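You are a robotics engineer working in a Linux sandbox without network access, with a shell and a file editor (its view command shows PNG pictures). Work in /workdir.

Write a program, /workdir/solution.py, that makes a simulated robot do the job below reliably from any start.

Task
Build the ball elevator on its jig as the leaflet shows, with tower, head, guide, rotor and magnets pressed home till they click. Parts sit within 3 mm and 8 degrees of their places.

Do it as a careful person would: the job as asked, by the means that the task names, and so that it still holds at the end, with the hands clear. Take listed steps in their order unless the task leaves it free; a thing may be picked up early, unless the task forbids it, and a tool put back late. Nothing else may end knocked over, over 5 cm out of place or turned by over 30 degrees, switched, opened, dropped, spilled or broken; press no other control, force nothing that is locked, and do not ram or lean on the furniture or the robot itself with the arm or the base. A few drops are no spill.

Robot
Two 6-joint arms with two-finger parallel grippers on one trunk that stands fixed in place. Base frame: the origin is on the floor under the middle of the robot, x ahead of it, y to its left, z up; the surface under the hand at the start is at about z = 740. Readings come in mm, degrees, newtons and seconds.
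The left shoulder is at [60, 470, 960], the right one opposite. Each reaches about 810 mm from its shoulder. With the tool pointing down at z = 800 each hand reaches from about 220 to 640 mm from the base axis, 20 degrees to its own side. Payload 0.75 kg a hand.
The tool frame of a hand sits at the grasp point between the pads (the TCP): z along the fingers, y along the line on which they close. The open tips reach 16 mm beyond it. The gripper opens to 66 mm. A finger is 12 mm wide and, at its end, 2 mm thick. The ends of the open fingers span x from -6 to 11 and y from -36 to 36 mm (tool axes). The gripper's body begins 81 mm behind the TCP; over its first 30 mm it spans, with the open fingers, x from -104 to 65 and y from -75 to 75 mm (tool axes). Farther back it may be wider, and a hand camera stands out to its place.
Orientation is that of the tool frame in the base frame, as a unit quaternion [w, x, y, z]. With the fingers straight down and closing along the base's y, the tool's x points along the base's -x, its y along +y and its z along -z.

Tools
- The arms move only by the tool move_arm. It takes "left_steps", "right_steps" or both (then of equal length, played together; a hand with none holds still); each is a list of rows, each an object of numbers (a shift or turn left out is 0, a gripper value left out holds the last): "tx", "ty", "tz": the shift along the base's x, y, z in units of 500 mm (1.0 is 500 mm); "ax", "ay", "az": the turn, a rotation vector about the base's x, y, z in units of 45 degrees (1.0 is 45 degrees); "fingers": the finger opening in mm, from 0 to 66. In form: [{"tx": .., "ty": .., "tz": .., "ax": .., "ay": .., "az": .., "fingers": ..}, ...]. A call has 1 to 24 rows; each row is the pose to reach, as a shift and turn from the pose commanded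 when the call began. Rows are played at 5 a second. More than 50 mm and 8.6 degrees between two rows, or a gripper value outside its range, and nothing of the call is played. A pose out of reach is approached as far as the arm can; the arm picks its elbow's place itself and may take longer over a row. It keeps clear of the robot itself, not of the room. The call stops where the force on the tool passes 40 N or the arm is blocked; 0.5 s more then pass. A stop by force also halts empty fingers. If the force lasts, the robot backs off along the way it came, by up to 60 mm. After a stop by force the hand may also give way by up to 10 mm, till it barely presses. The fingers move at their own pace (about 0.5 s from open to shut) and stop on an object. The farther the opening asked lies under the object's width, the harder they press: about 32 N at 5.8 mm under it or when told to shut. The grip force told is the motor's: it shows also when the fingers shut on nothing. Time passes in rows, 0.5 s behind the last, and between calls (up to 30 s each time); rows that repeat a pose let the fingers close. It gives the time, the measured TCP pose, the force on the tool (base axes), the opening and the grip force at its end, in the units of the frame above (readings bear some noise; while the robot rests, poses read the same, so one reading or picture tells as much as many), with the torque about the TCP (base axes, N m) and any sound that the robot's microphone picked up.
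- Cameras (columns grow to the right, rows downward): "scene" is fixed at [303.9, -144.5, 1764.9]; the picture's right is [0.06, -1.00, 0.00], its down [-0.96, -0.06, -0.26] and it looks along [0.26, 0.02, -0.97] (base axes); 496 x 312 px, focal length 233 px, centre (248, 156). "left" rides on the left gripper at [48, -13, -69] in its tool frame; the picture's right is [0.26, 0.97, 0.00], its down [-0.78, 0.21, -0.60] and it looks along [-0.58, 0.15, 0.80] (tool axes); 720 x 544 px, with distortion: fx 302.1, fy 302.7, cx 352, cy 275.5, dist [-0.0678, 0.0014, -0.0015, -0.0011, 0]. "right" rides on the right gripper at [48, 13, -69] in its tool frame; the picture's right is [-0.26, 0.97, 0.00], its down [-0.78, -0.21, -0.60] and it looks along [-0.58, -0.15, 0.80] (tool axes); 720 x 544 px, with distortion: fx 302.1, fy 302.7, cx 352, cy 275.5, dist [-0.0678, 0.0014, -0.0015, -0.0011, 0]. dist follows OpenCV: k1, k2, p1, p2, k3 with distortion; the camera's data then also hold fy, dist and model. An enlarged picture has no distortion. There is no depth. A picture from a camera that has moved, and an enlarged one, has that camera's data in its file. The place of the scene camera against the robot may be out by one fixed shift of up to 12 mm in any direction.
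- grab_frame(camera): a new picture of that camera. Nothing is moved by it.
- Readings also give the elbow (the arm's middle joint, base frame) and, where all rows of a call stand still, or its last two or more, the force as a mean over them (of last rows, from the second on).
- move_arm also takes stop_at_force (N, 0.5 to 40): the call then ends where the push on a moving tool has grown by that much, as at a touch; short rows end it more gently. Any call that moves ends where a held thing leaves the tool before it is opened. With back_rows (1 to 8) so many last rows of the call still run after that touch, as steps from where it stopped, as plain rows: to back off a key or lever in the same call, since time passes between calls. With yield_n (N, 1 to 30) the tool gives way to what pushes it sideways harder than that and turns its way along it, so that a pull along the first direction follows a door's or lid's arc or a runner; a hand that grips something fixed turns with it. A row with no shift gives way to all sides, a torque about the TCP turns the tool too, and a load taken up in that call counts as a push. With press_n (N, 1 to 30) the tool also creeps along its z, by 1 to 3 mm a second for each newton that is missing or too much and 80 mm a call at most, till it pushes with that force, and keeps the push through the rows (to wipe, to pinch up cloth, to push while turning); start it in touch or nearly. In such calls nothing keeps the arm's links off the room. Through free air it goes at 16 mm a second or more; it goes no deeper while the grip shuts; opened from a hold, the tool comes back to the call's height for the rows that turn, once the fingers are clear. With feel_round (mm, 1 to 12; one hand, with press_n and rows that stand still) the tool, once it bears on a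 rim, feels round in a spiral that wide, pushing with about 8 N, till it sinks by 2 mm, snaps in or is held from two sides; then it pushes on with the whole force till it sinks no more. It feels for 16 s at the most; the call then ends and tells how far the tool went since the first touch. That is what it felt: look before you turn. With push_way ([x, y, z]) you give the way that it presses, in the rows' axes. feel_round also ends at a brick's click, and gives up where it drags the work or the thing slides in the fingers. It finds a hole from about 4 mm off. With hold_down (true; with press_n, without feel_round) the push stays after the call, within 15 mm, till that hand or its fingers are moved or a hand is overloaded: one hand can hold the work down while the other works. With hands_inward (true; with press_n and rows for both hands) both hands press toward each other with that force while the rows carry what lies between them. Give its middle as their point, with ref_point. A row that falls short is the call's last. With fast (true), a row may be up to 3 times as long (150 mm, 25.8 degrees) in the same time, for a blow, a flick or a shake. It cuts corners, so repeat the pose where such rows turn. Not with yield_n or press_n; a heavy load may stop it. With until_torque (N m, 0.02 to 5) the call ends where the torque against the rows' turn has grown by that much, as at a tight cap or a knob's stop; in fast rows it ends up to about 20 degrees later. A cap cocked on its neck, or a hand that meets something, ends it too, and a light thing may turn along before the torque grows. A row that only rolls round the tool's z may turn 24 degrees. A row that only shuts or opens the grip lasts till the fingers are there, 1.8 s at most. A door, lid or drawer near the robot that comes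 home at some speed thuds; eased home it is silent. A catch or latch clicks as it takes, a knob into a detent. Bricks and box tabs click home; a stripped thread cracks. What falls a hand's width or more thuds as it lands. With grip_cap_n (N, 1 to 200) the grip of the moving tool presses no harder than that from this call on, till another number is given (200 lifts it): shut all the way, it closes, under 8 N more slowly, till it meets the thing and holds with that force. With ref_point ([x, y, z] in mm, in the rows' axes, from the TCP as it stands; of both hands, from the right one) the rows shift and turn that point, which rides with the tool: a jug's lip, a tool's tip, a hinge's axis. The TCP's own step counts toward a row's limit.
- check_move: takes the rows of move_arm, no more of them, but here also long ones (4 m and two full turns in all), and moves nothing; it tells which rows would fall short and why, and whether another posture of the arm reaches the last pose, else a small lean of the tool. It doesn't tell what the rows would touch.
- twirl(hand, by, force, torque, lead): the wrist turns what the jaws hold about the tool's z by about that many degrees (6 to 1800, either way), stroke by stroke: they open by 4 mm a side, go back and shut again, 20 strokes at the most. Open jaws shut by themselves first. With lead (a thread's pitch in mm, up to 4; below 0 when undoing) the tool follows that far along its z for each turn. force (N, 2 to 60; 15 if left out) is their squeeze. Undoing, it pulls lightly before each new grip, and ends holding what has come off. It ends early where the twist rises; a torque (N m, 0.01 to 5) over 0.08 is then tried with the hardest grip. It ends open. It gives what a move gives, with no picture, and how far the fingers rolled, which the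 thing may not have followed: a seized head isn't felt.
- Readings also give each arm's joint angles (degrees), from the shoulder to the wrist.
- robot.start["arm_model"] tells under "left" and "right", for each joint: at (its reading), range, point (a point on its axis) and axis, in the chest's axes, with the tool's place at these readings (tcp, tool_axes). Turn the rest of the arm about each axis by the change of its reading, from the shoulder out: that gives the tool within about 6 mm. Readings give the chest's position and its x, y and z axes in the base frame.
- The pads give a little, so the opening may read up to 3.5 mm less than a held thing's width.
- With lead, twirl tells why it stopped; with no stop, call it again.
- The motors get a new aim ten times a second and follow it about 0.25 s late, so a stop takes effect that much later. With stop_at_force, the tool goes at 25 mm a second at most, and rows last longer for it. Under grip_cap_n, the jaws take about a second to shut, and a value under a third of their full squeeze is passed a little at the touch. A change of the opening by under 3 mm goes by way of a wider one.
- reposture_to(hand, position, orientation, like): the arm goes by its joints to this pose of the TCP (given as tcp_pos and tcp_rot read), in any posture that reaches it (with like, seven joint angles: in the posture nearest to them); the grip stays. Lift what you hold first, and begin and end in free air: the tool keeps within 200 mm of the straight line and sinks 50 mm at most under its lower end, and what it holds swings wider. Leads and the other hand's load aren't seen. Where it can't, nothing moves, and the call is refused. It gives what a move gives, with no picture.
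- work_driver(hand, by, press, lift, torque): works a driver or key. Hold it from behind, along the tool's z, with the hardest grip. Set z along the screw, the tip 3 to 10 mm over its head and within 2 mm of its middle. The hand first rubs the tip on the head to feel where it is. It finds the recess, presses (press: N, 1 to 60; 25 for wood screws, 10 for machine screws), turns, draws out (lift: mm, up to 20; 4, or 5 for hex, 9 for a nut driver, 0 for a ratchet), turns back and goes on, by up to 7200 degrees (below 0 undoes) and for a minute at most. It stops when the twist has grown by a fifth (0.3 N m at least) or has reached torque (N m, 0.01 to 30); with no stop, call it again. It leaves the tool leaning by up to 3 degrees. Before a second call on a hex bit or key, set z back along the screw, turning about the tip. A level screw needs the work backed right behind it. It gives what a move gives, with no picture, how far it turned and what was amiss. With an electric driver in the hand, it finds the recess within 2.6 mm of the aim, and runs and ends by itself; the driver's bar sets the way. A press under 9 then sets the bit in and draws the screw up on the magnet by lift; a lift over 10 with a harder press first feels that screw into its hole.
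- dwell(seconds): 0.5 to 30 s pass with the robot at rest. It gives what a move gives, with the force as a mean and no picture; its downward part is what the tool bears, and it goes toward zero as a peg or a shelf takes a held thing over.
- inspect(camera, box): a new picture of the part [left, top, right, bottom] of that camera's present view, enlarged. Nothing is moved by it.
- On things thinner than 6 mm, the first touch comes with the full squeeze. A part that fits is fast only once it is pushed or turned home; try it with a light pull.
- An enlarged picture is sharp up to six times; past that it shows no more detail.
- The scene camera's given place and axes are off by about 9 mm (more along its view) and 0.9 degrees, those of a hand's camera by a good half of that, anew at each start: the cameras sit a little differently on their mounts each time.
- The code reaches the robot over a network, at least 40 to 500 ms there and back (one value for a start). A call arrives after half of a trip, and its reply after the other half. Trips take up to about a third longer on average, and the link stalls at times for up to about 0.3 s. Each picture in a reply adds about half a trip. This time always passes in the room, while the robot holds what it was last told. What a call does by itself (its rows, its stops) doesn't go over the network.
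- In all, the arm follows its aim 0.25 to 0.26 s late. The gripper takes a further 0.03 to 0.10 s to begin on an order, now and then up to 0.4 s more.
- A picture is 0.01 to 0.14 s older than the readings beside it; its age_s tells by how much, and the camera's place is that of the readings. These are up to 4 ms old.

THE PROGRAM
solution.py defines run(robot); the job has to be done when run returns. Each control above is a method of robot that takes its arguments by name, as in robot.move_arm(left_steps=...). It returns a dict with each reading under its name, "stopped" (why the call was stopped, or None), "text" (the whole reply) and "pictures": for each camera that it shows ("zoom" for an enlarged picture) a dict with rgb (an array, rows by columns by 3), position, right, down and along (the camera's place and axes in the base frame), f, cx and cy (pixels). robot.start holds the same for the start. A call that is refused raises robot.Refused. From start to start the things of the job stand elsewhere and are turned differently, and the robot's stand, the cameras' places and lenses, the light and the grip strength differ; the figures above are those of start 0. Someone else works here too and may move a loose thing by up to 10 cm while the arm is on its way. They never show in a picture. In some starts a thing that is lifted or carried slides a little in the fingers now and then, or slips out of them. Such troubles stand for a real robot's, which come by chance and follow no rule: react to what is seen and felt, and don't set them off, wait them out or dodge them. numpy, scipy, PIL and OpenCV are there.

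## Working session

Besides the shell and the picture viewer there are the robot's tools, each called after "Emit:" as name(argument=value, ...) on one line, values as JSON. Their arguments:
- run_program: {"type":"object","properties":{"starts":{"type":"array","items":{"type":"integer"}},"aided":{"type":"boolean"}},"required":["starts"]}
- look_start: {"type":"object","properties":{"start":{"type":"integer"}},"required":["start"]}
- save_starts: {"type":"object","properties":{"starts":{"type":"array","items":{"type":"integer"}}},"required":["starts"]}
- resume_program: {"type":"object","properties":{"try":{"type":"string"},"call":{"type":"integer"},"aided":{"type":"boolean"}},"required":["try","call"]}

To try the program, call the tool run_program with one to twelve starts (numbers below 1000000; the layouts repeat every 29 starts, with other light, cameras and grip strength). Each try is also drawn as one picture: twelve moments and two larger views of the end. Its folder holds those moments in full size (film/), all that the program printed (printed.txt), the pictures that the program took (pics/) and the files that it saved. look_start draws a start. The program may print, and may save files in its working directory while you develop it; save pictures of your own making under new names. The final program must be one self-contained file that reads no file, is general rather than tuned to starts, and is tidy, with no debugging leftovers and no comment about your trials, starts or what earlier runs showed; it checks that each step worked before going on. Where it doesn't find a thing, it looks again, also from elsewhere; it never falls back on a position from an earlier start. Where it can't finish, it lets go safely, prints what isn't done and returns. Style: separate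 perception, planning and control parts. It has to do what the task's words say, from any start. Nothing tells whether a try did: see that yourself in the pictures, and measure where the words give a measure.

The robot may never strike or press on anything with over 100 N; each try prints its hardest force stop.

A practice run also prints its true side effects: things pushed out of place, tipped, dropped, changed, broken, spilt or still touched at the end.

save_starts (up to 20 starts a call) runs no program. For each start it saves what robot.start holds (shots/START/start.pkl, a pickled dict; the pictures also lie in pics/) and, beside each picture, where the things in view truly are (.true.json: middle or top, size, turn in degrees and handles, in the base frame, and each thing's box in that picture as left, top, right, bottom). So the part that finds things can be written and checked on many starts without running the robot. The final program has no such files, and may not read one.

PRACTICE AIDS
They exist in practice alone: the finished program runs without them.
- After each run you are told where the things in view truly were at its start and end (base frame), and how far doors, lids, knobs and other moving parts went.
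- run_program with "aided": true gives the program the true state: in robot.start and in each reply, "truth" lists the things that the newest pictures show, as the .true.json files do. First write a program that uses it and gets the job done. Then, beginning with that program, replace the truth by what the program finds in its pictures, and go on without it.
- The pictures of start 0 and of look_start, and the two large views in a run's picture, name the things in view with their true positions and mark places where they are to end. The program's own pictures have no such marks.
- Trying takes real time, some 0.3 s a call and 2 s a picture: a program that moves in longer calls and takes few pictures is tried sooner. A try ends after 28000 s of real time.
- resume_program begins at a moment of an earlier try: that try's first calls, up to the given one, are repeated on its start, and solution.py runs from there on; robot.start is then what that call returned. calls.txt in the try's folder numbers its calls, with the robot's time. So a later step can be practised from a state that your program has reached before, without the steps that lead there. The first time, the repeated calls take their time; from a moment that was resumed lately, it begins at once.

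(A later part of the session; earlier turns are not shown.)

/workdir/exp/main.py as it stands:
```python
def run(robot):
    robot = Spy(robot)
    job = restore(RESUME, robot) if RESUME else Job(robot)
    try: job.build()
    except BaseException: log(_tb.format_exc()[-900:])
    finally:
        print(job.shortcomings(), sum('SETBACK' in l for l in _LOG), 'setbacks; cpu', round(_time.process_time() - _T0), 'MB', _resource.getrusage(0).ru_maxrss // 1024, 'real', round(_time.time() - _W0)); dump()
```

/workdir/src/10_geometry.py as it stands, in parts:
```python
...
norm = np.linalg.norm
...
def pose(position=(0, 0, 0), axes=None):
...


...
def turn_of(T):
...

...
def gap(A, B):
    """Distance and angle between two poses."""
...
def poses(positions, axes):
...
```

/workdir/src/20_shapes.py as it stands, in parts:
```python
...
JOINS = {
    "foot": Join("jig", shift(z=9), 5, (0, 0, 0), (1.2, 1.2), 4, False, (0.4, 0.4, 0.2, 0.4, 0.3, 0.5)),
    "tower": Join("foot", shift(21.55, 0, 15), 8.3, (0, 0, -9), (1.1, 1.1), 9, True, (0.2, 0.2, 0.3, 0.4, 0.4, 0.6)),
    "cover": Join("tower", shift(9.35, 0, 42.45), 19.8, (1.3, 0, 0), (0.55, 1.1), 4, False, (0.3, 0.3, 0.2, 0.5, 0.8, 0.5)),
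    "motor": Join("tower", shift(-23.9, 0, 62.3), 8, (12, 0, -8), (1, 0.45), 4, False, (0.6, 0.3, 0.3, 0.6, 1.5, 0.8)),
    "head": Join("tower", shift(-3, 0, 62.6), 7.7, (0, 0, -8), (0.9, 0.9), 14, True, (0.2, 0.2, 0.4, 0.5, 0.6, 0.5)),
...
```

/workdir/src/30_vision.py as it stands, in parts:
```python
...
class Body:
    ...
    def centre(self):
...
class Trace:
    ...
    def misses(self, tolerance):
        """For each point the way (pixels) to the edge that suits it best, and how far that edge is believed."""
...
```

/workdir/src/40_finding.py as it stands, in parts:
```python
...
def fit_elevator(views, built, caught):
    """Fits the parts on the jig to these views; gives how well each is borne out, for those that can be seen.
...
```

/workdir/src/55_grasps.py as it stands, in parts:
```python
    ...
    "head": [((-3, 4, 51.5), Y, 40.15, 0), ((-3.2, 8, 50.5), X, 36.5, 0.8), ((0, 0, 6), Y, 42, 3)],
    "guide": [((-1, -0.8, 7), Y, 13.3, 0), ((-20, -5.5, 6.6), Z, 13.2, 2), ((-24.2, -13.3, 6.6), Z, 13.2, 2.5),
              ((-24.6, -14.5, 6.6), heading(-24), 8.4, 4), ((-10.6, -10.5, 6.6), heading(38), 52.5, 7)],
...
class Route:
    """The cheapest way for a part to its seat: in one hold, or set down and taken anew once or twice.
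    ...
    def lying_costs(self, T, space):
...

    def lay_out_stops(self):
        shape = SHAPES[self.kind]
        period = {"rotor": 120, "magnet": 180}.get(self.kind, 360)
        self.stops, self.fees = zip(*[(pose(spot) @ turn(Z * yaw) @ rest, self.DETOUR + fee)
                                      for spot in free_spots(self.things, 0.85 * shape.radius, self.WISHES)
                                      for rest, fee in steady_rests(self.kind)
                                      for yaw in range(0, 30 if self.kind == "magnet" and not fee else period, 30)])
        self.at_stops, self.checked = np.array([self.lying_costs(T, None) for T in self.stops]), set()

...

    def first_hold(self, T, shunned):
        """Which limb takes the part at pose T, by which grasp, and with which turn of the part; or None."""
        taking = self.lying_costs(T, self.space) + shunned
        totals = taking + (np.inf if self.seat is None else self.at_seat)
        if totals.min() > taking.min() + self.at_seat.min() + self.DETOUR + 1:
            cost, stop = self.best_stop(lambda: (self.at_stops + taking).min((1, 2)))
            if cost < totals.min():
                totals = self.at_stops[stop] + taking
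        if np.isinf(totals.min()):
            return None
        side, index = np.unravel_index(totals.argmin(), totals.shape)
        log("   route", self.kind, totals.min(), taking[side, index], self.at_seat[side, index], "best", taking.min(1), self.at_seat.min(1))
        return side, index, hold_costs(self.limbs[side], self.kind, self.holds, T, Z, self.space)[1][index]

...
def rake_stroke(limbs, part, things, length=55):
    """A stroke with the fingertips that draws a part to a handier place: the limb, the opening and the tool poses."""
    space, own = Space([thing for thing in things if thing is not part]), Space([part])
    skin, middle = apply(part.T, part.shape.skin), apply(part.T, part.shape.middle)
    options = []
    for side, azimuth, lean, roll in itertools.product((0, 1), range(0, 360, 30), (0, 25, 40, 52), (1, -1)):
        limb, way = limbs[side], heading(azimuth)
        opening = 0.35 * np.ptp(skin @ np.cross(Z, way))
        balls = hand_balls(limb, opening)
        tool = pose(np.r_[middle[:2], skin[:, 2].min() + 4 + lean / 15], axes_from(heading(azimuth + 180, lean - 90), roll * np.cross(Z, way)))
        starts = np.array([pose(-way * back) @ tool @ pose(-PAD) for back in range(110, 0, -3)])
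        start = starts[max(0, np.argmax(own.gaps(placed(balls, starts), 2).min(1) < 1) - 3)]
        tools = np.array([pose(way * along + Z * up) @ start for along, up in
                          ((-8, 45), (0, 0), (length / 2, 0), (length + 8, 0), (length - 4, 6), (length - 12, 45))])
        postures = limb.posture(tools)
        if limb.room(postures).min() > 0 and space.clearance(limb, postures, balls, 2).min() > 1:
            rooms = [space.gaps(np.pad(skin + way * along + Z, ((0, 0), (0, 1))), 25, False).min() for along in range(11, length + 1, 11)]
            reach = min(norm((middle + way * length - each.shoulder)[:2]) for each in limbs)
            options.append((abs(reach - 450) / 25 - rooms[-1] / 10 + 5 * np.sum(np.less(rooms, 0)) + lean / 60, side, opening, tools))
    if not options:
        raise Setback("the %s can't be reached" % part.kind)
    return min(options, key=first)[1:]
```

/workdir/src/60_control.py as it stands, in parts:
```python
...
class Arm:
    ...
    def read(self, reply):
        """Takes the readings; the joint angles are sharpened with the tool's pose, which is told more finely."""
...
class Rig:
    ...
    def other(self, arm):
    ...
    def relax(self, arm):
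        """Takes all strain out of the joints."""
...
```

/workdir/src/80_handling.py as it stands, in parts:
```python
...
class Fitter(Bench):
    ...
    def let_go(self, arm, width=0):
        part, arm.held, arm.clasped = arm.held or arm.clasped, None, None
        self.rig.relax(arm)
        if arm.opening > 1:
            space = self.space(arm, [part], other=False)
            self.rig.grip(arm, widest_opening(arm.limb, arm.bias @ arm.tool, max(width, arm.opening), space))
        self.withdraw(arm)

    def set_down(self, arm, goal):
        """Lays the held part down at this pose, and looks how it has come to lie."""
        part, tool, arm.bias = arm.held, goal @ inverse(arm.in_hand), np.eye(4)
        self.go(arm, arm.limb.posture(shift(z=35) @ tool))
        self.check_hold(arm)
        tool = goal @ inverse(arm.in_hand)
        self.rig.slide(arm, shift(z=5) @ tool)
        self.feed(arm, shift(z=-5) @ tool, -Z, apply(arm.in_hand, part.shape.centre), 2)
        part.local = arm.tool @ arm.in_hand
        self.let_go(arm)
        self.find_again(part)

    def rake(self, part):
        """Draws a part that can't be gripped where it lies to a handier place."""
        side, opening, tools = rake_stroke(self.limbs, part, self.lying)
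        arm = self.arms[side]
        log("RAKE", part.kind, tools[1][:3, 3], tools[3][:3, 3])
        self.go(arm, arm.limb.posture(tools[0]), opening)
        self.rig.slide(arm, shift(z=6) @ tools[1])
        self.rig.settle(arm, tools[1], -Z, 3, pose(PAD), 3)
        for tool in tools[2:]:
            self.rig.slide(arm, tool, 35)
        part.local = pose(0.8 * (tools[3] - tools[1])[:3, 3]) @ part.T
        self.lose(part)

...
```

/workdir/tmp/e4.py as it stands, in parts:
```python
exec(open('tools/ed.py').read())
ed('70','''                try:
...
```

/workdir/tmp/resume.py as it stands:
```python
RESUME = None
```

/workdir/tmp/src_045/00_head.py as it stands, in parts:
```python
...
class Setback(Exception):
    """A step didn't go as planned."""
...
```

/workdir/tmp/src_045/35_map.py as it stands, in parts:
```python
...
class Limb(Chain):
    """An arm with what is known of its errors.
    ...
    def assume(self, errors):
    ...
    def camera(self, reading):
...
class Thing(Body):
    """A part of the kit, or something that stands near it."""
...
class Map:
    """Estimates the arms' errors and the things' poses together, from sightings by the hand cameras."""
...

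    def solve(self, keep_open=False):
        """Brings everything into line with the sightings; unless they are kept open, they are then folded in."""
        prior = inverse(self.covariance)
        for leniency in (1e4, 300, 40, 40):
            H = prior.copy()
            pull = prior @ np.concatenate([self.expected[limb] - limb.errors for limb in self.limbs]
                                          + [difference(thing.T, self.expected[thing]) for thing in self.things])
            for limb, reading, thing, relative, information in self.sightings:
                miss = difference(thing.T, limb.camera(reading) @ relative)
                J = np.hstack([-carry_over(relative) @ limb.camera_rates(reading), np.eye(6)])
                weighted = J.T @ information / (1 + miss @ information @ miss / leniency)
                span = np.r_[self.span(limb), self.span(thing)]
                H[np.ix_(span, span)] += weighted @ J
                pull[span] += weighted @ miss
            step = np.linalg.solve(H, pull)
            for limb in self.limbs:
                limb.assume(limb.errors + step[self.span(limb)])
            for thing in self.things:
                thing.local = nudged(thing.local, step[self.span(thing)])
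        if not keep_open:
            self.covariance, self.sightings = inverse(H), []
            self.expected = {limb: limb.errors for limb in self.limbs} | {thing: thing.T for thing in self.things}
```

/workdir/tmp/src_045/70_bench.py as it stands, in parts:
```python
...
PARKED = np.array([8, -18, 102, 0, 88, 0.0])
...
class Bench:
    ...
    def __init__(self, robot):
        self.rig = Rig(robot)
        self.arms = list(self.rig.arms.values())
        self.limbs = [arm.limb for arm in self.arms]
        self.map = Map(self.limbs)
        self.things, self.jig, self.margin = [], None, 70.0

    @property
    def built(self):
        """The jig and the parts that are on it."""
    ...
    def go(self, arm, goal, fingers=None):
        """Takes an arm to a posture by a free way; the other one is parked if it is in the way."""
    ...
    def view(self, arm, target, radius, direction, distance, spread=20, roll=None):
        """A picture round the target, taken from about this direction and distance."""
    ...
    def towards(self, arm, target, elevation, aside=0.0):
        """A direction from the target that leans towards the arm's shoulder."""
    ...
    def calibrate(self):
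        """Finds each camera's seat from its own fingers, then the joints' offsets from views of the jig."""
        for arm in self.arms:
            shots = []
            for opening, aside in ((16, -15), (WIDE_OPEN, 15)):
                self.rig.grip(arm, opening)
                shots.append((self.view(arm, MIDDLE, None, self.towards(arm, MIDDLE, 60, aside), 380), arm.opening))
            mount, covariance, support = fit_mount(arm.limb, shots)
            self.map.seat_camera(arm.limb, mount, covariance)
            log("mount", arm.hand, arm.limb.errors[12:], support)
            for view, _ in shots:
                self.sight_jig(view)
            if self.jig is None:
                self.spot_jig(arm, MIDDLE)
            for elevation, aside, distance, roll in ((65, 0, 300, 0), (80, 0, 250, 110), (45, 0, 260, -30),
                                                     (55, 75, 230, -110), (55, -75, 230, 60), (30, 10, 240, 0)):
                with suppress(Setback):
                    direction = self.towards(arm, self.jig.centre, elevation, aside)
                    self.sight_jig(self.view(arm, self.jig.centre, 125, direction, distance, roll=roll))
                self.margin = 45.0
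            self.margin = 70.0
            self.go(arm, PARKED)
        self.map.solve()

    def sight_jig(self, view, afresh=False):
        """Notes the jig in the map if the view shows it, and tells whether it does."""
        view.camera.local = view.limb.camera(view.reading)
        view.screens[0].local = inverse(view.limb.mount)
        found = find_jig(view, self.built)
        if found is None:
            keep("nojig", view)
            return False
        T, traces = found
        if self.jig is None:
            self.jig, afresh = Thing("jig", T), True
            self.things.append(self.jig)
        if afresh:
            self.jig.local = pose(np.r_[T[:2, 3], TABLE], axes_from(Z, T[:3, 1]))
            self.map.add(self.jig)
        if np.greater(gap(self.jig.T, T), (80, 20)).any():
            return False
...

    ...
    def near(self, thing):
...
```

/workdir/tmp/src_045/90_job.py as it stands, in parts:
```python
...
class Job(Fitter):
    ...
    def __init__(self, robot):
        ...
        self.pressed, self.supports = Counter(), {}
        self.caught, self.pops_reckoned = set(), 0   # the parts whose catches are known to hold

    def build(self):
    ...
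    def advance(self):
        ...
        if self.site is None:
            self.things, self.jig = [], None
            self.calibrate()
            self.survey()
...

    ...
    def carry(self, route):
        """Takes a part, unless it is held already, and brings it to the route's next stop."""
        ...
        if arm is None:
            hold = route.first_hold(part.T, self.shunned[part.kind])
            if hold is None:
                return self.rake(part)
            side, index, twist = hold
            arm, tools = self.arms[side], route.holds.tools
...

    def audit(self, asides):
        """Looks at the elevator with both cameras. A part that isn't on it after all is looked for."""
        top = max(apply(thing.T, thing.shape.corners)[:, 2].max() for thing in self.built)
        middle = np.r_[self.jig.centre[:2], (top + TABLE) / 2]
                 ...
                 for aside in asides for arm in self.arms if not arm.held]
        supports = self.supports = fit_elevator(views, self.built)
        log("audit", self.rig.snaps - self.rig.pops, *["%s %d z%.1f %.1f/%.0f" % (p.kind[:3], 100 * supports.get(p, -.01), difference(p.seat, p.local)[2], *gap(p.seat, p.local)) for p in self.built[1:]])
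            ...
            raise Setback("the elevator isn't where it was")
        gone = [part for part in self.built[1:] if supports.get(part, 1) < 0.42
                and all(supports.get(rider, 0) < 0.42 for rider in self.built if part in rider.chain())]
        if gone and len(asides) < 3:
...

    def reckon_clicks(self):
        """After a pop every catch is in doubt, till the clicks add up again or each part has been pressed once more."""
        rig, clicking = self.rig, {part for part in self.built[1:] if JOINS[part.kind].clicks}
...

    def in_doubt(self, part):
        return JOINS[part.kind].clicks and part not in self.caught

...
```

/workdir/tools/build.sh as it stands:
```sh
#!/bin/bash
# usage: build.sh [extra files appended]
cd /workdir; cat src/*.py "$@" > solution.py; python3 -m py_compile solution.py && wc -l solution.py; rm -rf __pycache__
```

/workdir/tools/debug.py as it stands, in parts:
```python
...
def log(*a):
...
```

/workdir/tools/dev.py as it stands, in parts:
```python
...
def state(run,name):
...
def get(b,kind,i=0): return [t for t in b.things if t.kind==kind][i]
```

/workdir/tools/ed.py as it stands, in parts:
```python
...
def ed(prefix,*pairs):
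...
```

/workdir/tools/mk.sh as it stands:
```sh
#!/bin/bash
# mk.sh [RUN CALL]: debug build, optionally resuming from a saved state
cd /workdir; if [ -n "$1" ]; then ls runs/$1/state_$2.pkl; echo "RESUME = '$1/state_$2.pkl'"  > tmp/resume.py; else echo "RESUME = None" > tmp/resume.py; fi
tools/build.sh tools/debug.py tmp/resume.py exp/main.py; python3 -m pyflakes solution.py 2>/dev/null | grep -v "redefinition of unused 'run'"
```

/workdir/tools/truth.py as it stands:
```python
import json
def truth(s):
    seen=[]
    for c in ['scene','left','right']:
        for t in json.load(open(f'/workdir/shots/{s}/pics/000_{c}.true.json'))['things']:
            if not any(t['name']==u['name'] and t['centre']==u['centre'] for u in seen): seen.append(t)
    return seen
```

```bash
cd /workdir; cat tools/ed.py; cat > tmp/e1.py <<'EOF'
exec(open('tools/ed.py').read())
ed('90',
'''        self.caught, self.pops_reckoned = set(), 0   # the parts whose catches are known to hold
''','''        self.caught, self.reckoned = set(), (0, 0)   # the parts whose catches are known to hold; pops and clicks owed
''',
'''            self.things, self.jig = [], None
''','',
'''                return self.rake(part)
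''','''                return self.make_way(part)
''',
'''    def audit(self, asides):
        """Looks at the elevator with both cameras. A part that isn't on it after all is looked for."""
''','''    def make_way(self, part):
        """Helps with a part that can't be taken: a neighbour that hems it in is put aside, or else it is raked."""
        def hardship(thing, without=()):
            return Route(self.limbs, thing, [other for other in self.lying if other not in without]).taking_costs().min()

        crowd = [other for other in self.near(part) if other not in self.built and np.isfinite(hardship(other))]
        stroke = rake_stroke(self.limbs, part, self.lying)
        if stroke and np.isinf(hardship(part, crowd)):
            return self.rake(part, *stroke)
        if not crowd:
            raise Setback("the %s can't be reached" % part.kind)
        neighbour = min(crowd, key=lambda other: (hardship(part, [other]), norm(other.centre - part.centre)))
        self.carry(Route(self.limbs, neighbour, self.lying, reserved=[Thing("jig", pose(each.centre - 15 * Z)) for each in (part, neighbour)]))

    def audit(self, asides):
        """Looks at the elevator with both cameras. A part that isn't on it after all is looked for."""
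        self.reckon_clicks()
''',
'fit_elevator(views, self.built)','fit_elevator(views, self.built, self.caught)',
'''if supports.get(part, 1) < 0.42
''','''if supports.get(part, 1) < (0.2 if part in self.caught else 0.42)
''',
('''        """After a pop every''','''    def in_doubt'''),
'''        """A pop that isn't made good puts every catch in doubt, till the clicks add up or each part has been pressed again."""
        rig, clicking = self.rig, {part for part in self.built[1:] if JOINS[part.kind].clicks}
        self.caught &= set() if np.greater((rig.pops, len(clicking) - rig.catches), self.reckoned).all() else clicking
        if rig.catches >= len(clicking) or clicking == self.caught:
            self.caught, rig.snaps = clicking, rig.pops + len(clicking)
        self.reckoned = rig.pops, len(clicking) - rig.catches

''',
'''                self.rig.relax(arm)
                self.let_go(arm)
        dropped''','''                self.let_go(arm)
        dropped''',
'route.first_hold(part.T, self.shunned[part.kind])','route.first_hold(self.shunned[part.kind])')
ed('55',
'((-1, -0.8, 7), Y, 13.3, 0)','((-1, -0.8, 9.6), Y, 13.3, 0)',
'''    def lay_out_stops(self):''','''    def taking_costs(self):
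        return self.lying_costs(self.part.T, self.space)

    def lay_out_stops(self):''',
'''    def first_hold(self, T, shunned):
        """Which limb takes the part at pose T, by which grasp, and with which turn of the part; or None."""
        taking = self.lying_costs(T, self.space) + shunned
''','''    def first_hold(self, shunned):
        """Which limb takes the part, by which grasp, and with which turn of the part; or None."""
        taking = self.taking_costs() + shunned
''',
'self.holds, T, Z, self.space)[1][index]','self.holds, self.part.T, Z, self.space)[1][index]',
'''handier place: the limb, the opening and the tool poses."""''','''handier place: the limb, the opening and the tool poses; or None."""''',
'''    if not options:
        raise Setback("the %s can't be reached" % part.kind)
    return min(options, key=first)[1:]''','''    return min(options, key=first)[1:] if options else None''')
ed('80',
'''    def rake(self, part):
        """Draws a part that can't be gripped where it lies to a handier place."""
        side, opening, tools = rake_stroke(self.limbs, part, self.lying)
''','''    def rake(self, part, side, opening, tools):
        """Draws a part to a handier place by a stroke of the fingertips through these tool poses."""
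''')
ed('35',
'''    def solve(self, keep_open=False):''','''    def misses(self):
        """How far (mm) each open sighting is off the map."""
        return [gap(thing.T, limb.camera(reading) @ relative)[0] for limb, reading, thing, relative, _ in self.sightings]

    def solve(self, keep_open=False):''')
ed('70',
'''        self.map = Map(self.limbs)
        self.things, self.jig, self.margin = [], None, 70.0
''','''        self.map, self.things, self.jig, self.margin = None, [], None, 70.0
''',
'''offsets from views of the jig."""
''','''offsets from views of the jig."""
        for limb in self.limbs:
            limb.assume(Limb.USUAL)
        self.map, self.things, self.jig, self.margin = Map(self.limbs), [], None, 70.0
''',
('''            for elevation, aside, distance, roll in ((65''','''    def sight_jig'''),
'''            self.circle_jig(arm, ((80, 0, 250, 110), (45, 0, 260, -30), (55, 75, 230, -110), (55, -75, 230, 60), (30, 10, 240, 0)))
        for arm in reversed(self.arms):
            self.circle_jig(arm, ((65, 30, 300, 0), (60, -30, 260, 0)))
        log("misses", np.sort(self.map.misses())[-4:], len(self.map.misses()))
        if sorted(self.map.misses())[-2] > 8:
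            raise Setback("the jig has been moved")
        self.map.solve()

    def circle_jig(self, arm, stations):
        """Sights the jig from these stations: each an elevation, a turn aside, a distance and a roll of the wrist."""
        self.go(self.rig.other(arm), PARKED)
        for elevation, aside, distance, roll in stations:
            with suppress(Setback):
                direction = self.towards(arm, self.jig.centre, elevation, aside)
                self.sight_jig(self.view(arm, self.jig.centre, 125, direction, distance, roll=roll))
            self.margin = 45.0

''',
'(80, 20)).any()','(150, 90)).any()')
EOF
sed -n 1,80p src/60_control.py
```

```text
import glob
def ed(prefix,*pairs):
    p=glob.glob(f'/workdir/src/{prefix}_*.py')[0] if prefix[0].isdigit() else '/workdir/'+prefix
    s=open(p).read()
    for a,b in zip(pairs[::2],pairs[1::2]):
        if isinstance(a,tuple):
            i=s.index(a[0]);j=s.index(a[1],i+1) if a[1] else len(s);s=s[:i]+b+s[j:]
        else:
            assert s.count(a)==1,(p,s.count(a),a[:80]);s=s.replace(a,b)
    open(p,'w').write(s)

# ======================================================================================================
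# Control: moving the soft arms, and taking pictures
# ======================================================================================================

SAG = np.array([0, 0.13, 0.14, 0.56, 0.25, 0])          # degrees that a joint sinks per N m of the arm's weight
STICK = np.array([0.14, 0.35, 0.2, 0.06, 0.08, 0.1])    # degrees that a joint trails its aim through friction
DRAG = np.array([0, 0.085, 0.04, 0.05, 0.03, 0])        # and how many more per N m
STIFFNESS = np.array([2.0, 4.3, 4.5, 1.3, 1.5, 0.3])    # N m per degree
JITTER = np.array([0.06, 0.1, 0.12, 0.12, 0.11, 0.14])  # degrees by which a joint misses by chance
FINELY = {"yield_n": 30}                                # such calls follow their rows most exactly


def camera_pose(picture):
    u, _, v = np.linalg.svd(np.stack([picture["right"], picture["down"], picture["along"]], 1))
    return pose(picture["position"], u @ v)


class Arm:
    """What one arm reads, what it was last told, and what it holds."""

    def __init__(self, hand, start):
        self.hand = hand
        self.chain = Chain(hand, np.round(np.add(start["chest position"], start["arm_model"][hand]["point"][1])))
        self.read(start)
        self.aim = self.reading - 0.8 * SAG * self.chain.loads(self.reading)
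        self.lens = {key: value for key, value in start["pictures"][hand].items() if key != "rgb"}
        self.picture_size = np.array(start["pictures"][hand]["rgb"].shape[1::-1])
        self.limb = Limb(hand, self.chain.shoulder, inverse(self.chain.tool(self.reading)) @ camera_pose(self.lens))
        self.stick, self.doubt = STICK.copy(), np.multiply.outer((STICK + 0.05) ** 2, np.diag([1, 0.3]))
        self.bias = np.eye(4)                  # how far its reckoning is off the map, where it stands
        self.held, self.in_hand = None, None   # a part that it carries, and that part's pose in the tool frame
        self.clasped = None                    # a thing that it grips where it stands

    def read(self, reply):
        """Takes the readings; the joint angles are sharpened with the tool's pose, which is told more finely."""
        angles = np.delete(reply[self.hand + "_joint angles"], 2)
        told = pose(reply[self.hand + "_tcp_pos"], Rotation.from_quat(np.roll(reply[self.hand + "_tcp_rot"], -1)).as_matrix())
        J = self.chain.rates(angles)
        weighted = J.T * np.repeat([1, 0.2], 3)
        self.reading = angles + np.linalg.solve(weighted @ J + 5 * np.eye(6), weighted @ difference(self.chain.tool(angles), told))
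        self.opening = reply[self.hand + "_gripper_width"]
        self.force = np.array(reply.get(self.hand + "_mean force", reply[self.hand + "_contact_force"]))  # debug

    @property
    def q(self):
        return self.limb.true(self.reading)

    @property
    def tool(self):
        return self.limb.tool(self.q)

    def balls(self):
        return hand_balls(self.limb, self.opening, None if self.held is None else (self.held.shape, self.in_hand))

    def resting_aim(self, postures):
        """The aims under which the joints stay in these postures without straining against their friction."""
        readings = self.limb.reading(postures)
        return readings - SAG * self.limb.loads(readings)

    def rows_along(self, path, speed):
        """Postures along a dense path, one for each row, and the way (-1 to 1) that each joint last turned."""
        tools = self.limb.tool(path)
        turns = Rotation.from_matrix(tools[1:, :3, :3] @ np.swapaxes(tools[:-1, :3, :3], 1, 2)).magnitude() / RAD
        shifts, steps = norm(np.diff(tools[:, :3, 3], axis=0), axis=1), np.diff(path, axis=0)
        progress = np.r_[0, np.cumsum(np.max([shifts / speed * 5, turns / 6.5, np.abs(steps).max(1) / 11], 0) + 1e-9)]
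        paces = np.cumsum(np.r_[0.5, np.ones(int(progress[-1])), 0.5, 0])
        rows = np.array([np.interp(paces / paces[-1] * progress[-1], progress, joint) for joint in path.T]).T
        ways = [np.zeros(6)]
        for step in np.diff(np.vstack([path[0], rows]), axis=0):
            ways.append(np.clip(ways[-1] + step / 0.05, -1, 1))
        return rows, np.array(ways[1:])

    def moving_aim(self, postures, ways):
        """The aims under which the joints, turning these ways, just get to these postures."""
        return self.resting_aim(postures) + ways * (self.stick + DRAG * np.abs(self.limb.loads(postures)))

    def learn(self, goal, way, span):
        """Shares out what a move of so many degrees through free air missed between each joint's aim and its friction."""
        miss = np.clip(self.q - goal, -3, 3)
```

```bash
cd /workdir; python3 - <<'EOF'
s=open('tmp/e1.py').read()
a=s.index("'''            self.circle_jig(arm, ((80"); b=s.index("'(80, 20)).any()'")
s=s[:a]+"""'''            self.circle_jig(arm, ((65, 0, 300, 0), (80, 0, 250, 110), (45, 0, 260, -30),
                                  (55, 75, 230, -110), (55, -75, 230, 60), (30, 10, 240, 0)))
        self.circle_jig(self.arms[0], ((65, 30, 300, 0), (60, -30, 260, 0)))
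        log("misses", np.sort(self.map.misses())[-4:], len(self.map.misses()))
        if np.sum(np.greater(self.map.misses(), 8)) > 1:
            raise Setback("the jig has been moved")
        self.map.solve()

    def circle_jig(self, arm, stations):
        \"\"\"Sights the jig from these stations: each an elevation, a turn aside, a distance and a roll of the wrist.\"\"\"
        for elevation, aside, distance, roll in stations:
            with suppress(Setback):
                direction = self.towards(arm, self.jig.centre, elevation, aside)
                self.sight_jig(self.view(arm, self.jig.centre, 125, direction, distance, roll=roll))
            self.margin = 45.0
        self.margin = 70.0
        self.go(arm, PARKED)

''',
'''        for elevation, aside in ((72, 0), (50, 65), (50, -65)):
            direction = self.towards(arm, thing.centre, elevation, aside)
            views.append(self.view(arm, thing.centre, thing.shape.radius + 12, direction, 170 + thing.shape.radius, 30))
''','''        for elevation, aside in ((72, 0), (50, 65), (50, -65)):
            with suppress(Setback):
                direction = self.towards(arm, thing.centre, elevation, aside)
                views.append(self.view(arm, thing.centre, thing.shape.radius + 12, direction, 170 + thing.shape.radius, 30))
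        if not views:
            return False
''',
"""+s[b:]
open('tmp/e1.py','w').write(s)
EOF
python3 tmp/e1.py && tools/mk.sh && python3 -m pyflakes solution.py | head; grep -n "clue\|try guide\|pinpoint\|SETBACK" runs/045_start18/log.txt | cut -c1-150 | head -70
```

```text
3216 solution.py
22:  72   151   11 clue [ 486. -432.  752.] 0.80
29:  81   169   21 pinpoint motor 0.73 [0.2, 0.15] [ 482.75 -428.27  752.04] rise -0.23
30:  81   169   21 clue [ 298. -356.  752.] 0.67
36:  91   192   24 pinpoint tower 0.89 [0.2, 0.15] [ 280.41 -369.27  749.3 ] rise -1.07
37:  91   192   25 clue [ 522. -396.  752.] 0.67
41:  94   198   27    try guide 0.28 True False
45: 100   210   31 pinpoint cover 0.87 [0.2, 0.15] [ 529.67 -362.03  753.4 ] rise -1.84
46: 100   210   31 clue [ 522. -236.  752.] 0.62
51: 109   229   34 pinpoint foot 0.94 [0.2, 0.15] [ 508.4  -222.46  740.  ] rise -0.21
52: 109   229   34 clue [ 430. -640.  752.] 0.57
55: 112   235   35 clue [ 378. -572.  752.] 0.56
59: 122   251   37 pinpoint head 0.91 [0.2, 0.15] [ 383.44 -589.15  748.  ] rise -0.13
60: 122   251   37 clue [ 638. -332.  752.] 0.55
63: 131   267   39 pinpoint magnet 0.85 [0.2, 0.15] [ 640.72 -329.99  740.  ] rise -0.21
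64: 131   267   39 clue [ 470. -508.  752.] 0.23
66: 134   274   39 clue [ 534. -360.  752.] 0.14
71: 172   336   41 clue [ 470. -512.  752.] 0.26
73: 175   339   42 clue [ 522. -400.  752.] 0.13
76: 209   397   44 clue [ 470. -512.  752.] 0.24
78: 212   400   44 clue [ 314. -388.  752.] 0.19
297: 545   877   68 clue [ 470. -512.  752.] 0.24
299: 548   881   68 clue [ 638. -340.  752.] 0.08
302: 580   933   70 clue [ 470. -508.  752.] 0.20
303: 580   933   70 SETBACK the guide can't be found
315: 627  1026   74 clue [ 470. -516.  752.] 0.21
316: 653  1073   76 clue [ 470. -508.  752.] 0.18
317: 653  1073   76 SETBACK the guide can't be found
329: 700  1166   81 clue [ 470. -516.  752.] 0.21
330: 726  1213   82 clue [ 470. -508.  752.] 0.20
331: 726  1213   82 SETBACK the guide can't be found
343: 773  1307   88 clue [ 470. -512.  752.] 0.18
344: 799  1354   90 clue [ 470. -508.  752.] 0.15
345: 799  1354   90 SETBACK the guide can't be found
357: 846  1448   95 clue [ 470. -516.  752.] 0.16
358: 872  1494   96 clue [ 470. -508.  752.] 0.18
359: 872  1494   96 SETBACK the guide can't be found
371: 919  1588  102 clue [ 470. -516.  752.] 0.21
372: 945  1635  104 clue [ 470. -508.  752.] 0.19
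373: 945  1635  104 SETBACK the guide can't be found
385: 992  1730  110 clue [ 470. -516.  752.] 0.21
386:1018  1778  112 clue [ 470. -508.  752.] 0.18
387:1018  1778  112 SETBACK the guide can't be found
399:1065  1872  119 clue [ 470. -516.  752.] 0.15
400:1091  1920  121 clue [ 470. -508.  752.] 0.19
401:1091  1920  121 SETBACK the guide can't be found
413:1138  2016  129 clue [ 470. -516.  752.] 0.16
414:1164  2064  131 clue [ 470. -508.  752.] 0.16
415:1164  2064  131 SETBACK the guide can't be found
427:1211  2157  135 clue [ 470. -516.  752.] 0.19
428:1237  2204  136 clue [ 470. -508.  752.] 0.17
429:1237  2204  136 SETBACK the guide can't be found
441:1284  2297  141 clue [ 470. -516.  752.] 0.19
442:1310  2344  142 clue [ 470. -508.  752.] 0.18
443:1310  2344  142 SETBACK the guide can't be found
```

```bash
cd /workdir; grep -n "class Clues" -A75 src/40_finding.py; cat tools/dev.py
```

```text
176:class Clues:
177-    """Where the views show edges of many directions that no known thing accounts for."""
178-
179-    GRID = np.float32(np.stack(np.meshgrid(range(150, 900, 4), range(-740, 660, 4), TABLE + 12), -1)[:, :, 0])
180-
181-    def __init__(self, views, things):
182-        self.views, self.layers, self.open = views, [], np.ones(self.GRID.shape[:2], bool)
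183-        for view in views:
184-            gx, gy = (np.take_along_axis(g, np.hypot(*view.slopes(0)).argmax(-1)[..., None], -1)[..., 0] for g in view.slopes(0))
185-            view.forget()
186-            strength = np.hypot(gx, gy) + 1e-3
187-            least = 3 * np.median(strength[::4, ::4]) + 0.6 + 0.012 * cv2.blur(view.rgb.mean(-1, dtype=np.float32), (15, 15))
188-            weight = np.clip(strength / least - 1, 0, 1.5) / strength ** 2
189-            self.layers.append(self.shrunk(np.dstack([gx * gx * weight, gy * gy * weight, gx * gy * weight, np.ones_like(gx)])))
190-            self.hide(view, [piece for screen in view.screens for piece in screen.pieces], 8)
191-        for thing in things:
192-            self.explain(thing)
193-
194-    @staticmethod
195-    def shrunk(image):
196-        return cv2.resize(np.float32(image), None, fx=1 / 3, fy=1 / 3, interpolation=cv2.INTER_AREA)
197-
198-    def hide(self, view, pieces, grow):
199-        self.layers[self.views.index(view)] *= 1 - self.shrunk(view.cover(pieces, grow * view.f / 300))[..., None]
200-
201-    def explain(self, thing):
202-        pieces = thing.pieces
203-        if thing.kind == "table":
204-            self.open &= (np.abs(apply(inverse(thing.T), self.GRID)[..., :2]) < (385, 605)).all(-1)
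205-            return
206-        if "tray" in thing.kind:
207-            pieces = [piece for piece, own in zip(pieces, thing.shape.pieces) if np.abs(own[:, :2]).max() < 100]
208-            pieces += [apply(thing.T @ turn(Z * yaw), box(100, 113, 100, 113, 0, 11)) for yaw in range(0, 360, 90)]
209-        for view in self.views:
210-            self.hide(view, pieces, 10 if thing.kind == "leaflet" else 2.5)
211-
212-    def take(self):
213-        """The most marked place that hasn't been taken yet, and how marked it is."""
214-        votes, count = np.zeros(self.open.shape), np.full(self.open.shape, 0.4)
215-        for view, layer in zip(self.views, self.layers):
216-            scale = view.f / (view.eye[2] - TABLE)
217-            pixels = view.project(self.GRID)
218-            xx, yy, xy, seen = cv2.split(sample(cv2.GaussianBlur(layer, (0, 0), 1.5 * scale), (pixels - 1) / 3))
219-            weight = view.shows(pixels) * seen * np.minimum(1, 330 / norm(self.GRID - view.eye, axis=-1)) ** 3
220-            votes += weight * np.sqrt(scale * np.maximum(xx + yy - 1.1 * np.hypot(xx - yy, 2 * xy), 0))
221-            count += weight
222-        votes *= self.open / count
223-        place = self.GRID.reshape(-1, 3)[votes.argmax()].astype(float)
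224-        self.open &= norm(self.GRID - place, axis=-1) > 16
225-        return place, votes.max()
226-
227-
228-def quality(view, body, others=()):
229-    """How well the view bears out that the body is there, from 0 to 1."""
230-    trace = Trace(view, body, others, 200)
231-    if len(trace) < max(8, 0.3 * trace.whole):
232-        return 0.0
233-    trace.search(4)
234-    score = (trace.support() + trace.support(True)) / 2
235-    inside = view.cover(body.pieces)
236-    green = view.tint("green") > 0.45
237-    if body.shape.colour == "green":
238-        near = view.cover(body.pieces, min(12, 3 * trace.scale))
239-        near &= ~view.cover([piece for other in view.screens + list(others) for piece in other.pieces
240-                             if other is not body and other.shape.radius < 70 or other in view.screens])
241-        return score * ((inside & green & near).sum() / max(1, ((inside | green) & near).sum())) ** 2
242-    return score * (1 - max(0.0, green[inside].mean() - 0.2))
243-
244-
245-def looks_like(view, thing):
246-    """Whether the colours suit a part that isn't green."""
247-    inside = view.cover(thing.pieces)
248-    brass, grey = (view.tint("brass")[inside] > 0.3).mean(), view.rgb.mean(-1)
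249-    if thing.kind in ("motor", "magnet"):
250-        return (brass > 0.03) == (thing.kind == "motor")
251-    round_it = view.cover(thing.pieces, 14) & ~inside
import sys,glob,pickle,time,os
sys.path.insert(0,'/workdir/tools')
for f in sorted(glob.glob('/workdir/src/*.py')): exec(compile(open(f).read(),f,'exec'))
from mont import mont,Image
from views import load,upright
from truth import truth
np.set_printoptions(precision=2,suppress=True,linewidth=200)
def campose(c):
    u,_,v=np.linalg.svd(np.stack([c['right'],c['down'],c['along']],1));return pose(c['position'],u@v)
def draw(view,bodies,others=(),zoom=1,crop=True,size=None):
    img=cv2.resize(view.rgb,None,fx=zoom,fy=zoom,interpolation=cv2.INTER_CUBIC);allp=[]
    for b in bodies:
        t=Trace(view,b,others,2000)
        if len(t)<8: continue
        t.search(4);_,bel=t.misses(max(2,.45*t.scale));allp.append(t.pixels)
        for p,w in zip(t.pixels,bel): cv2.circle(img,tuple(np.rint(((p+.5)*zoom-.5)*16).astype(int)),18,(255,0,255) if w>.2 else (255,0,0),-1,cv2.LINE_AA,4)
    if crop and allp:
        p=np.vstack(allp);c=(p.min(0)+p.max(0))/2*zoom;r=((p.max(0)-p.min(0)).max()/2+25)*zoom
        im=Image.fromarray(img).crop((int(c[0]-r),int(c[1]-r),int(c[0]+r),int(c[1]+r)))
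        return im.resize((size,size),Image.LANCZOS) if size else im
    im=Image.fromarray(img)
    return im.resize((size,int(size*im.height/im.width)),Image.LANCZOS) if size else im

def toolpose(r,h): q=list(r[h+'_tcp_rot']);return pose(r[h+'_tcp_pos'],Rotation.from_quat(q[1:]+q[:1]).as_matrix())
def undist(c):
    K=np.array([[c['f'],0,c['cx']-.5],[0,c['fy'],c['cy']-.5],[0,0,1]]);K2=K.copy();K2[1,1]=c['f']
    return {**c,'rgb':cv2.undistort(c['rgb'],K,np.array(c['dist']),None,K2)}
def plot(series,w=800,h=150,lim=None,label=''):
    im=np.full((h,w,3),255,np.uint8);lo,hi=lim or (min(np.min(s) for s in series),max(np.max(s) for s in series))
    for g in np.arange(np.ceil(lo),hi,1): im[int((hi-g)/(hi-lo)*(h-1))]=200 if g else 120
    for s,c in zip(series,[(255,0,0),(0,0,255),(0,150,0),(0,0,0),(200,120,0),(200,0,200)]):
        cv2.polylines(im,[np.int32(np.c_[np.linspace(0,w-1,len(s)),(hi-np.asarray(s))/(hi-lo)*(h-1)])],False,c,1,cv2.LINE_AA)
    cv2.putText(im,label,(3,12),0,.45,(0,0,0));im[-1]=0;im[:,-1]=0;return Image.fromarray(im)
def log(*a): print(*["%.2f"%x if isinstance(x,(float,np.floating)) else x for x in a])
def keep(*a,**k): pass
def kept(run):
    D=pickle.load(open(f'/workdir/runs/{run}/kept.pkl','rb')) if os.path.exists(f'/workdir/runs/{run}/kept.pkl') else {'kept':[]}
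    if os.path.exists(f'/workdir/runs/{run}/kept.stream'):
        f=open(f'/workdir/runs/{run}/kept.stream','rb')
        while f.peek(1): D['kept'].append(pickle.load(f))
    return D
def kview(k):
    cam=Body(k['camera']);sc=[Body(T,HAND_BODY if w=='hand' else finger_shape(round(w))) for T,w in k['screens']]
    v=View(dict(rgb=cv2.imdecode(k['jpg'],1),f=k['f'],cx=k['middle'][0]+.5,cy=k['middle'][1]+.5),cam,None,k['reading'],sc);v.hand=k['hand'];return v
def kbodies(k): return [Thing(n,T) for n,T in k['bodies']]
NAMES={'elevator jig':'jig','elevator foot':'foot','motor cover':'cover','gear motor':'motor','elevator tower':'tower','chute head':'head','curved ball guide':'guide','three-armed rotor':'rotor','rod magnet':'magnet','elevator parts tray':'dark tray','rotor parts tray':'white tray','ball elevator leaflet':'leaflet'}
def mytruth(D):
    tj=[t for t in D['truth'] if 'jig' in t['name']][0];J=D['jig'];W=pose([*J[:2,3],740],axes_from(Z,J[:3,1]))@inverse(pose([*tj['centre'][:2],740])@turn(Z*tj['yaw']))
    return [(NAMES[t['name']],apply(W,t['centre']),t['yaw']+turn_of(W)[2],t['tilt']) for t in D['truth'] if t['name'] in NAMES]
def start_of(s): return pickle.load(open(f'/workdir/shots/{s}/start.pkl','rb'))
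def layout(s):
    out=[]
    for t in truth(s):
        k=NAMES.get(t['name'])
        if k in('jig','white tray','dark tray'): out.append(Thing(k,shift(*t['centre'][:2],740)@turn(Z*t['yaw'])))
    return sorted(out,key=lambda t:t.kind!='jig')+[Thing('leaflet',shift(max(754,out[0].T[0,3]+210),-60,740))]
def state(run,name):
    class U(pickle.Unpickler):
        def persistent_load(self, p): return None if p[0] == 'r' else SHAPES[p[1]] if p[0] == 's' else globals()[p[1]]
    j=U(open(glob.glob(f'/workdir/runs/{run}/state_{name}.pkl')[0], 'rb')).load()[0]
    if not hasattr(j,'caught'): j.caught,j.pops_reckoned,j.rig.snaps,j.rig.pops,j.rig.time=set(j.built),0,j.rig.catches,0,0
    return j
def get(b,kind,i=0): return [t for t in b.things if t.kind==kind][i]
```

```bash
cd /workdir; export OMP_NUM_THREADS=1; ls runs/045_start18 | head -30; ls runs/045_start18/pics | wc -l; ls runs/045_start18/pics | sed -n 20,40p | tr '\n' ' '; cat > tmp/t.py <<'EOF'
exec(open('tools/dev.py').read())
for t in truth(18): print(t['name'],np.round(t['centre']),t.get('yaw'))
import re
ns=sorted(int(re.findall(r'\d+',os.path.basename(f))[0]) for f in glob.glob('runs/045_start18/state_*'))
print(ns)
j=state('045_start18',ns[1])
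for t in j.things: print(t.kind,t.centre.round(),turn_of(t.T)[2].round())
EOF
python3 tmp/t.py
```

```text
calls.txt
film
film.png
kept.pkl
kept.stream
log.txt
moves.pkl
pics
printed.txt
solution.py
state_0.pkl
state_1018.pkl
state_1038.pkl
state_1091.pkl
state_1111.pkl
state_1164.pkl
state_1184.pkl
state_1237.pkl
state_1257.pkl
state_218.pkl
state_271.pkl
state_316.pkl
state_375.pkl
state_474.pkl
state_518.pkl
state_580.pkl
state_600.pkl
state_653.pkl
state_673.pkl
state_726.pkl
1118
024_zoom.png 028_zoom.json 028_zoom.png 033_zoom.json 033_zoom.png 037_zoom.json 037_zoom.png 040_zoom.json 040_zoom.png 043_zoom.json 043_zoom.png 047_zoom.json 047_zoom.png 049_zoom.json 049_zoom.png 052_zoom.json 052_zoom.png 054_zoom.json 054_zoom.png 058_zoom.json 058_zoom.png elevator jig [ 326. -190.  747.] -53.0
elevator foot [ 510. -220.  747.] -87.0
motor cover [ 523. -374.  749.] -122.0
gear motor [ 487. -437.  752.] -30.0
elevator tower [ 283. -368.  776.] -15.0
chute head [ 390. -590.  772.] 170.0
curved ball guide [627. -95. 753.] -172.0
three-armed rotor [400.  41. 755.] -65.0
rod magnet [502. 210. 747.] 176.0
rod magnet [462. 121. 751.] -37.0
rod magnet [ 643. -327.  747.] -113.0
rotor parts tray [435.  30. 746.] -90.0
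elevator parts tray [ 435. -440.  749.] -90.0
[0, 218, 271, 316, 375, 474, 518, 580, 600, 653, 673, 726, 746, 799, 819, 872, 892, 945, 965, 1018, 1038, 1091, 1111, 1164, 1184, 1237, 1257]
jig [ 325. -192.  748.] -54.0
leaflet [ 809. -273.  873.] 6.0
table [ 625. -755.  728.] -1.0
white tray [436.  28. 747.] -90.0
dark tray [ 440. -443.  750.] -90.0
motor [ 484. -439.  752.] -82.0
tower [ 281. -369.  776.] -15.0
cover [ 521. -376.  749.] -92.0
foot [ 509. -222.  747.] -87.0
head [ 387. -591.  772.] 170.0
magnet [ 641. -330.  748.] 0.0
```

View /workdir/runs/045_start18/film.png

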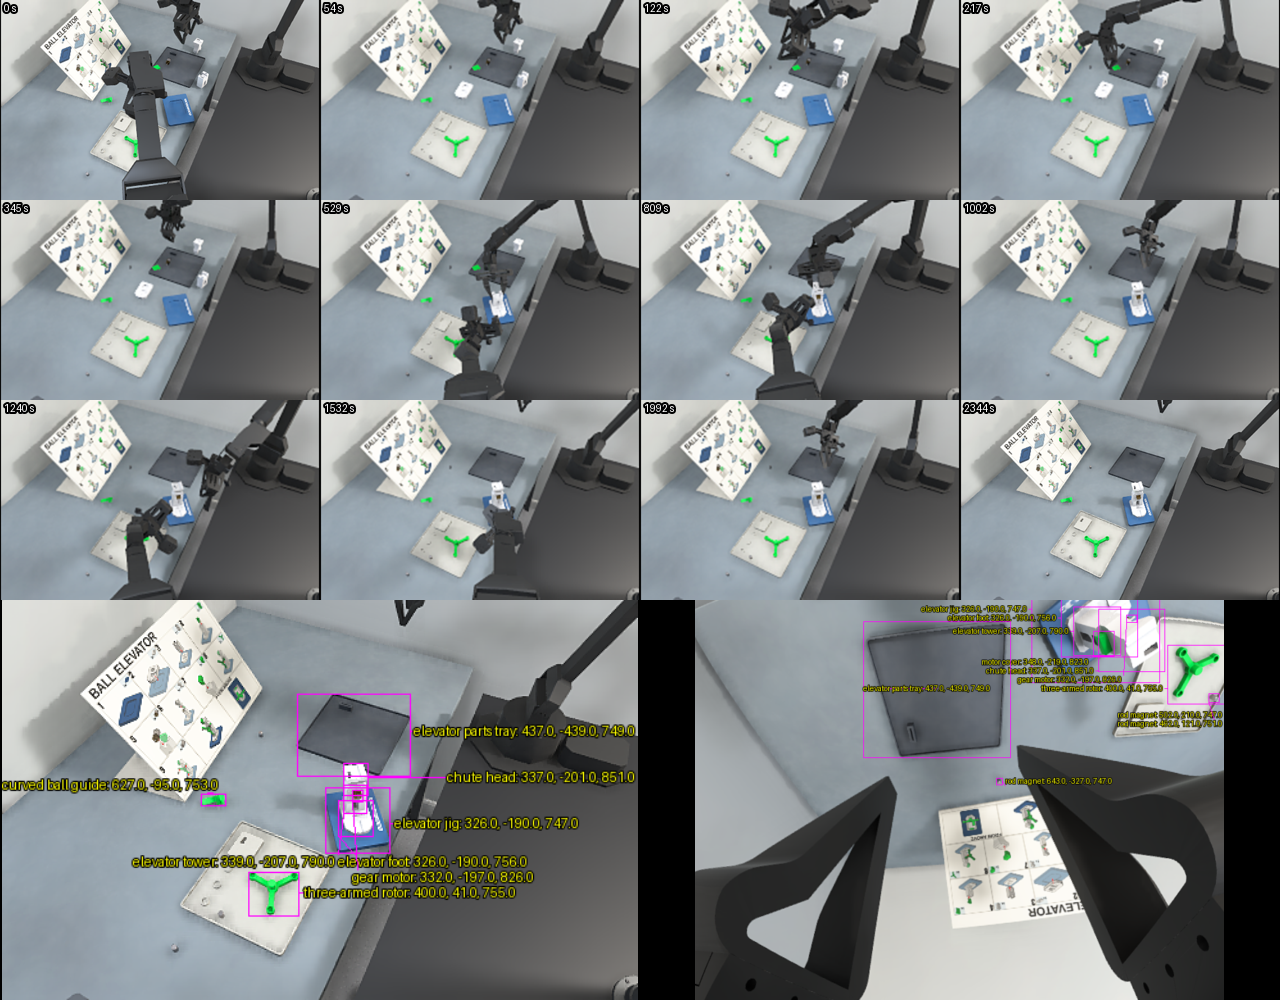

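```bash
cd /workdir; sed -n 95,175p src/40_finding.py; grep -n '"table"' src/*.py | cut -c1-200; cat > tmp/t.py <<'EOF'
exec(open('tools/dev.py').read())
import re
for d in sorted(glob.glob('runs/04[25]_start*')):
    ns=sorted(int(re.findall(r'\d+',os.path.basename(f))[0]) for f in glob.glob(d+'/state_*'))
    for n in ns[1:]:
        try:
            j=state(d[5:],n); t=get(j,'table'); l=get(j,'leaflet')
            print(d,t.centre.round(),turn_of(t.T)[2].round(1),l.centre.round(),get(j,'white tray').centre.round(),get(j,'dark tray').centre.round());break
        except Exception as e: pass
EOF
python3 tmp/t.py
```

```text
    fit([(view, leaflet) for view in views], [leaflet], [level_tie(leaflet, 10, 0.01, 0.01, 3)], (12, 8, 5), most=100)
    return leaflet


class Plan:
    """The edges that many views agree on at one level, as seen from above."""

    CELL, BINS, LOW, SIZE = 5.0, 16, np.array([-100.0, -900.0]), (280, 360)

    def __init__(self, views, z):
        cells = np.insert(np.moveaxis(np.indices(self.SIZE), 0, -1) * self.CELL + self.LOW, 2, z, axis=-1)
        self.maps, count = np.zeros((self.BINS,) + self.SIZE, np.float32), np.full(self.SIZE, 0.5, np.float32)
        for view in views:
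            matcher, pixels = Matcher(view, "plain", view.f / 90), view.project(cells)
            seen = view.shows(pixels) & (norm(cells - view.eye, axis=-1) < 700)
            seen[seen] = ~view.cover(view.screens[0].pieces, 10)[tuple(np.int32(pixels[seen]).T[::-1])]
            count += seen
            for k in range(self.BINS):
                self.maps[k][seen] += matcher.scores(cells[seen], heading(180 * k / self.BINS))
        self.maps /= count

    def find(self, half_x, half_y, yaws, taken=()):
        """The score and the pose on the table of the best oblong of this size, away from those already taken."""
        points, ways = oblong_edges(half_x, half_y, 24)
        centres = np.moveaxis(np.indices(self.SIZE), 0, -1) * self.CELL + self.LOW
        allowed = np.all([norm(centres - T[:2, 3], axis=-1) > 1.9 * half_x for T in taken], 0)
        trials = []
        for yaw in yaws:
            steps = np.rint(apply(turn(Z * yaw), points)[:, :2] / self.CELL).astype(int)
            bins = np.rint((np.arctan2(ways[:, 1], ways[:, 0]) / RAD + yaw) / 180 * self.BINS).astype(int) % self.BINS
            sides = [sum(np.roll(self.maps[k], -step, (0, 1)) for k, step in zip(bins[i:i + 24], steps[i:i + 24]))
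                     for i in range(0, 96, 24)]
            scores = np.sqrt(np.array(sides) / 24).mean(0) ** 2 * allowed
            trials.append((scores.max(), shift(*centres.reshape(-1, 2)[scores.argmax()], TABLE) @ turn(Z * yaw)))
        return max(trials, key=first)


def mean_support(traces):
    traces = [trace for trace in traces if len(trace) >= 8]
    return sum(trace.support() * len(trace) for trace in traces) / max(1, sum(map(len, traces)))


def total_support(views, body):
    traces = [trace for trace in (Trace(view, body) for view in views) if len(trace) >= 8]
    for trace in traces:
        trace.search(4)
    return mean_support(traces)


def find_furniture(views):
    """The table and the trays."""
    found = [Thing("table", Plan(views, TABLE).find(400, 625, np.arange(-2, 2.1, 0.5))[1])]
    plan, places = Plan(views, TABLE + 8), []
    for _ in range(2):
        score, T = plan.find(109, 109, range(0, 90, 2), places)
        log("tray", score)
        if score > 0.25:
            places.append(T)

    def brightness(T):
        floor = apply(T, oblong_edges(60, 60, 10)[0])
        return np.median(np.concatenate([sample(view.rgb, view.project(floor)[None])[0][view.shows(view.project(floor))]
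                                         for view in views]))

    for kind, T in zip(("white tray", "dark tray"), sorted(places, key=brightness, reverse=True)):
        near = sorted(views, key=lambda view: norm(view.on_level(view.size / 2, TABLE) - T[:3, 3]))[:5]
        tray = Thing(kind, T)
        fit([(view, tray) for view in near], [tray], [level_tie(tray, 10, 0.01, 0.01, 3)], (6, 4, 2.5, 1.5), most=150)
        found.append(max((Thing(kind, tray.T @ turn(Z * yaw)) for yaw in range(0, 360, 90)),
                         key=lambda turned: total_support(near, turned)))
        for view in near:
            view.forget()
    return found


def level_at(point, things):
    """The height of the table or tray under a point."""
    over = [np.abs(apply(inverse(thing.T), point)[:2]).max() < 109 for thing in things if "tray" in thing.kind]
    return TABLE + TRAY_FLOOR * any(over)


src/20_shapes.py:98:    "table": Shape([box(-400, 400, -625, 625, -25, 0)], "plain", 20.0),
src/40_finding.py:146:    found = [Thing("table", Plan(views, TABLE).find(400, 625, np.arange(-2, 2.1, 0.5))[1])]
src/40_finding.py:203:        if thing.kind == "table":
src/50_space.py:27:    "table": blocks((-600, 400, -700, -615, 0, 900), (390, 500, -700, 900, 0, 900), (-200, 400, 740, 1200, 0, 150)),
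src/55_grasps.py:107:    table = next(thing for thing in things if thing.kind == "table")
src/57_site.py:59:        table = next(thing for thing in things if thing.kind == "table")
runs/045_start10 [690. -60. 728.] 0.0 [877. -16. 873.] [489. 164. 747.] [ 486. -295.  750.]
runs/045_start11 [640. -10. 728.] -0.5 [831.  73. 873.] [441. 244. 746.] [ 435. -250.  750.]
runs/045_start13 [640. -45. 728.] 1.0 [798. -15. 872.] [404. 219. 746.] [ 451. -289.  749.]
runs/045_start14 [ 630. -110.  728.] -0.5 [ 775. -104.  872.] [405. 176. 747.] [ 426. -349.  749.]
runs/045_start15 [635.  -5. 728.] 0.0 [787.  -3. 872.] [436. 230. 747.] [ 433. -243.  750.]
runs/045_start17 [635.  -5. 728.] 0.0 [829. -89. 873.] [439. 314. 747.] [ 425. -237.  749.]
runs/045_start18 [ 625. -755.  728.] -1.0 [ 809. -273.  873.] [436.  28. 747.] [ 440. -443.  750.]
runs/045_start3 [640.  -5. 728.] 0.5 [828. -27. 873.] [431. 258. 746.] [ 443. -239.  749.]
runs/045_start4 [625. -25. 728.] 2.0 [849.  71. 873.] [415. 215. 747.] [ 420. -269.  749.]
runs/045_start6 [635.  -5. 728.] 0.0 [830. -50. 873.] [432. 250. 747.] [ 425. -218.  750.]
runs/045_start8 [630. -45. 728.] 0.0 [ 792. -128.  872.] [381. 203. 747.] [ 432. -287.  750.]
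runs/045_start9 [635. -15. 728.] -1.0 [786. -43. 872.] [437. 225. 747.] [ 432. -245.  750.]
```

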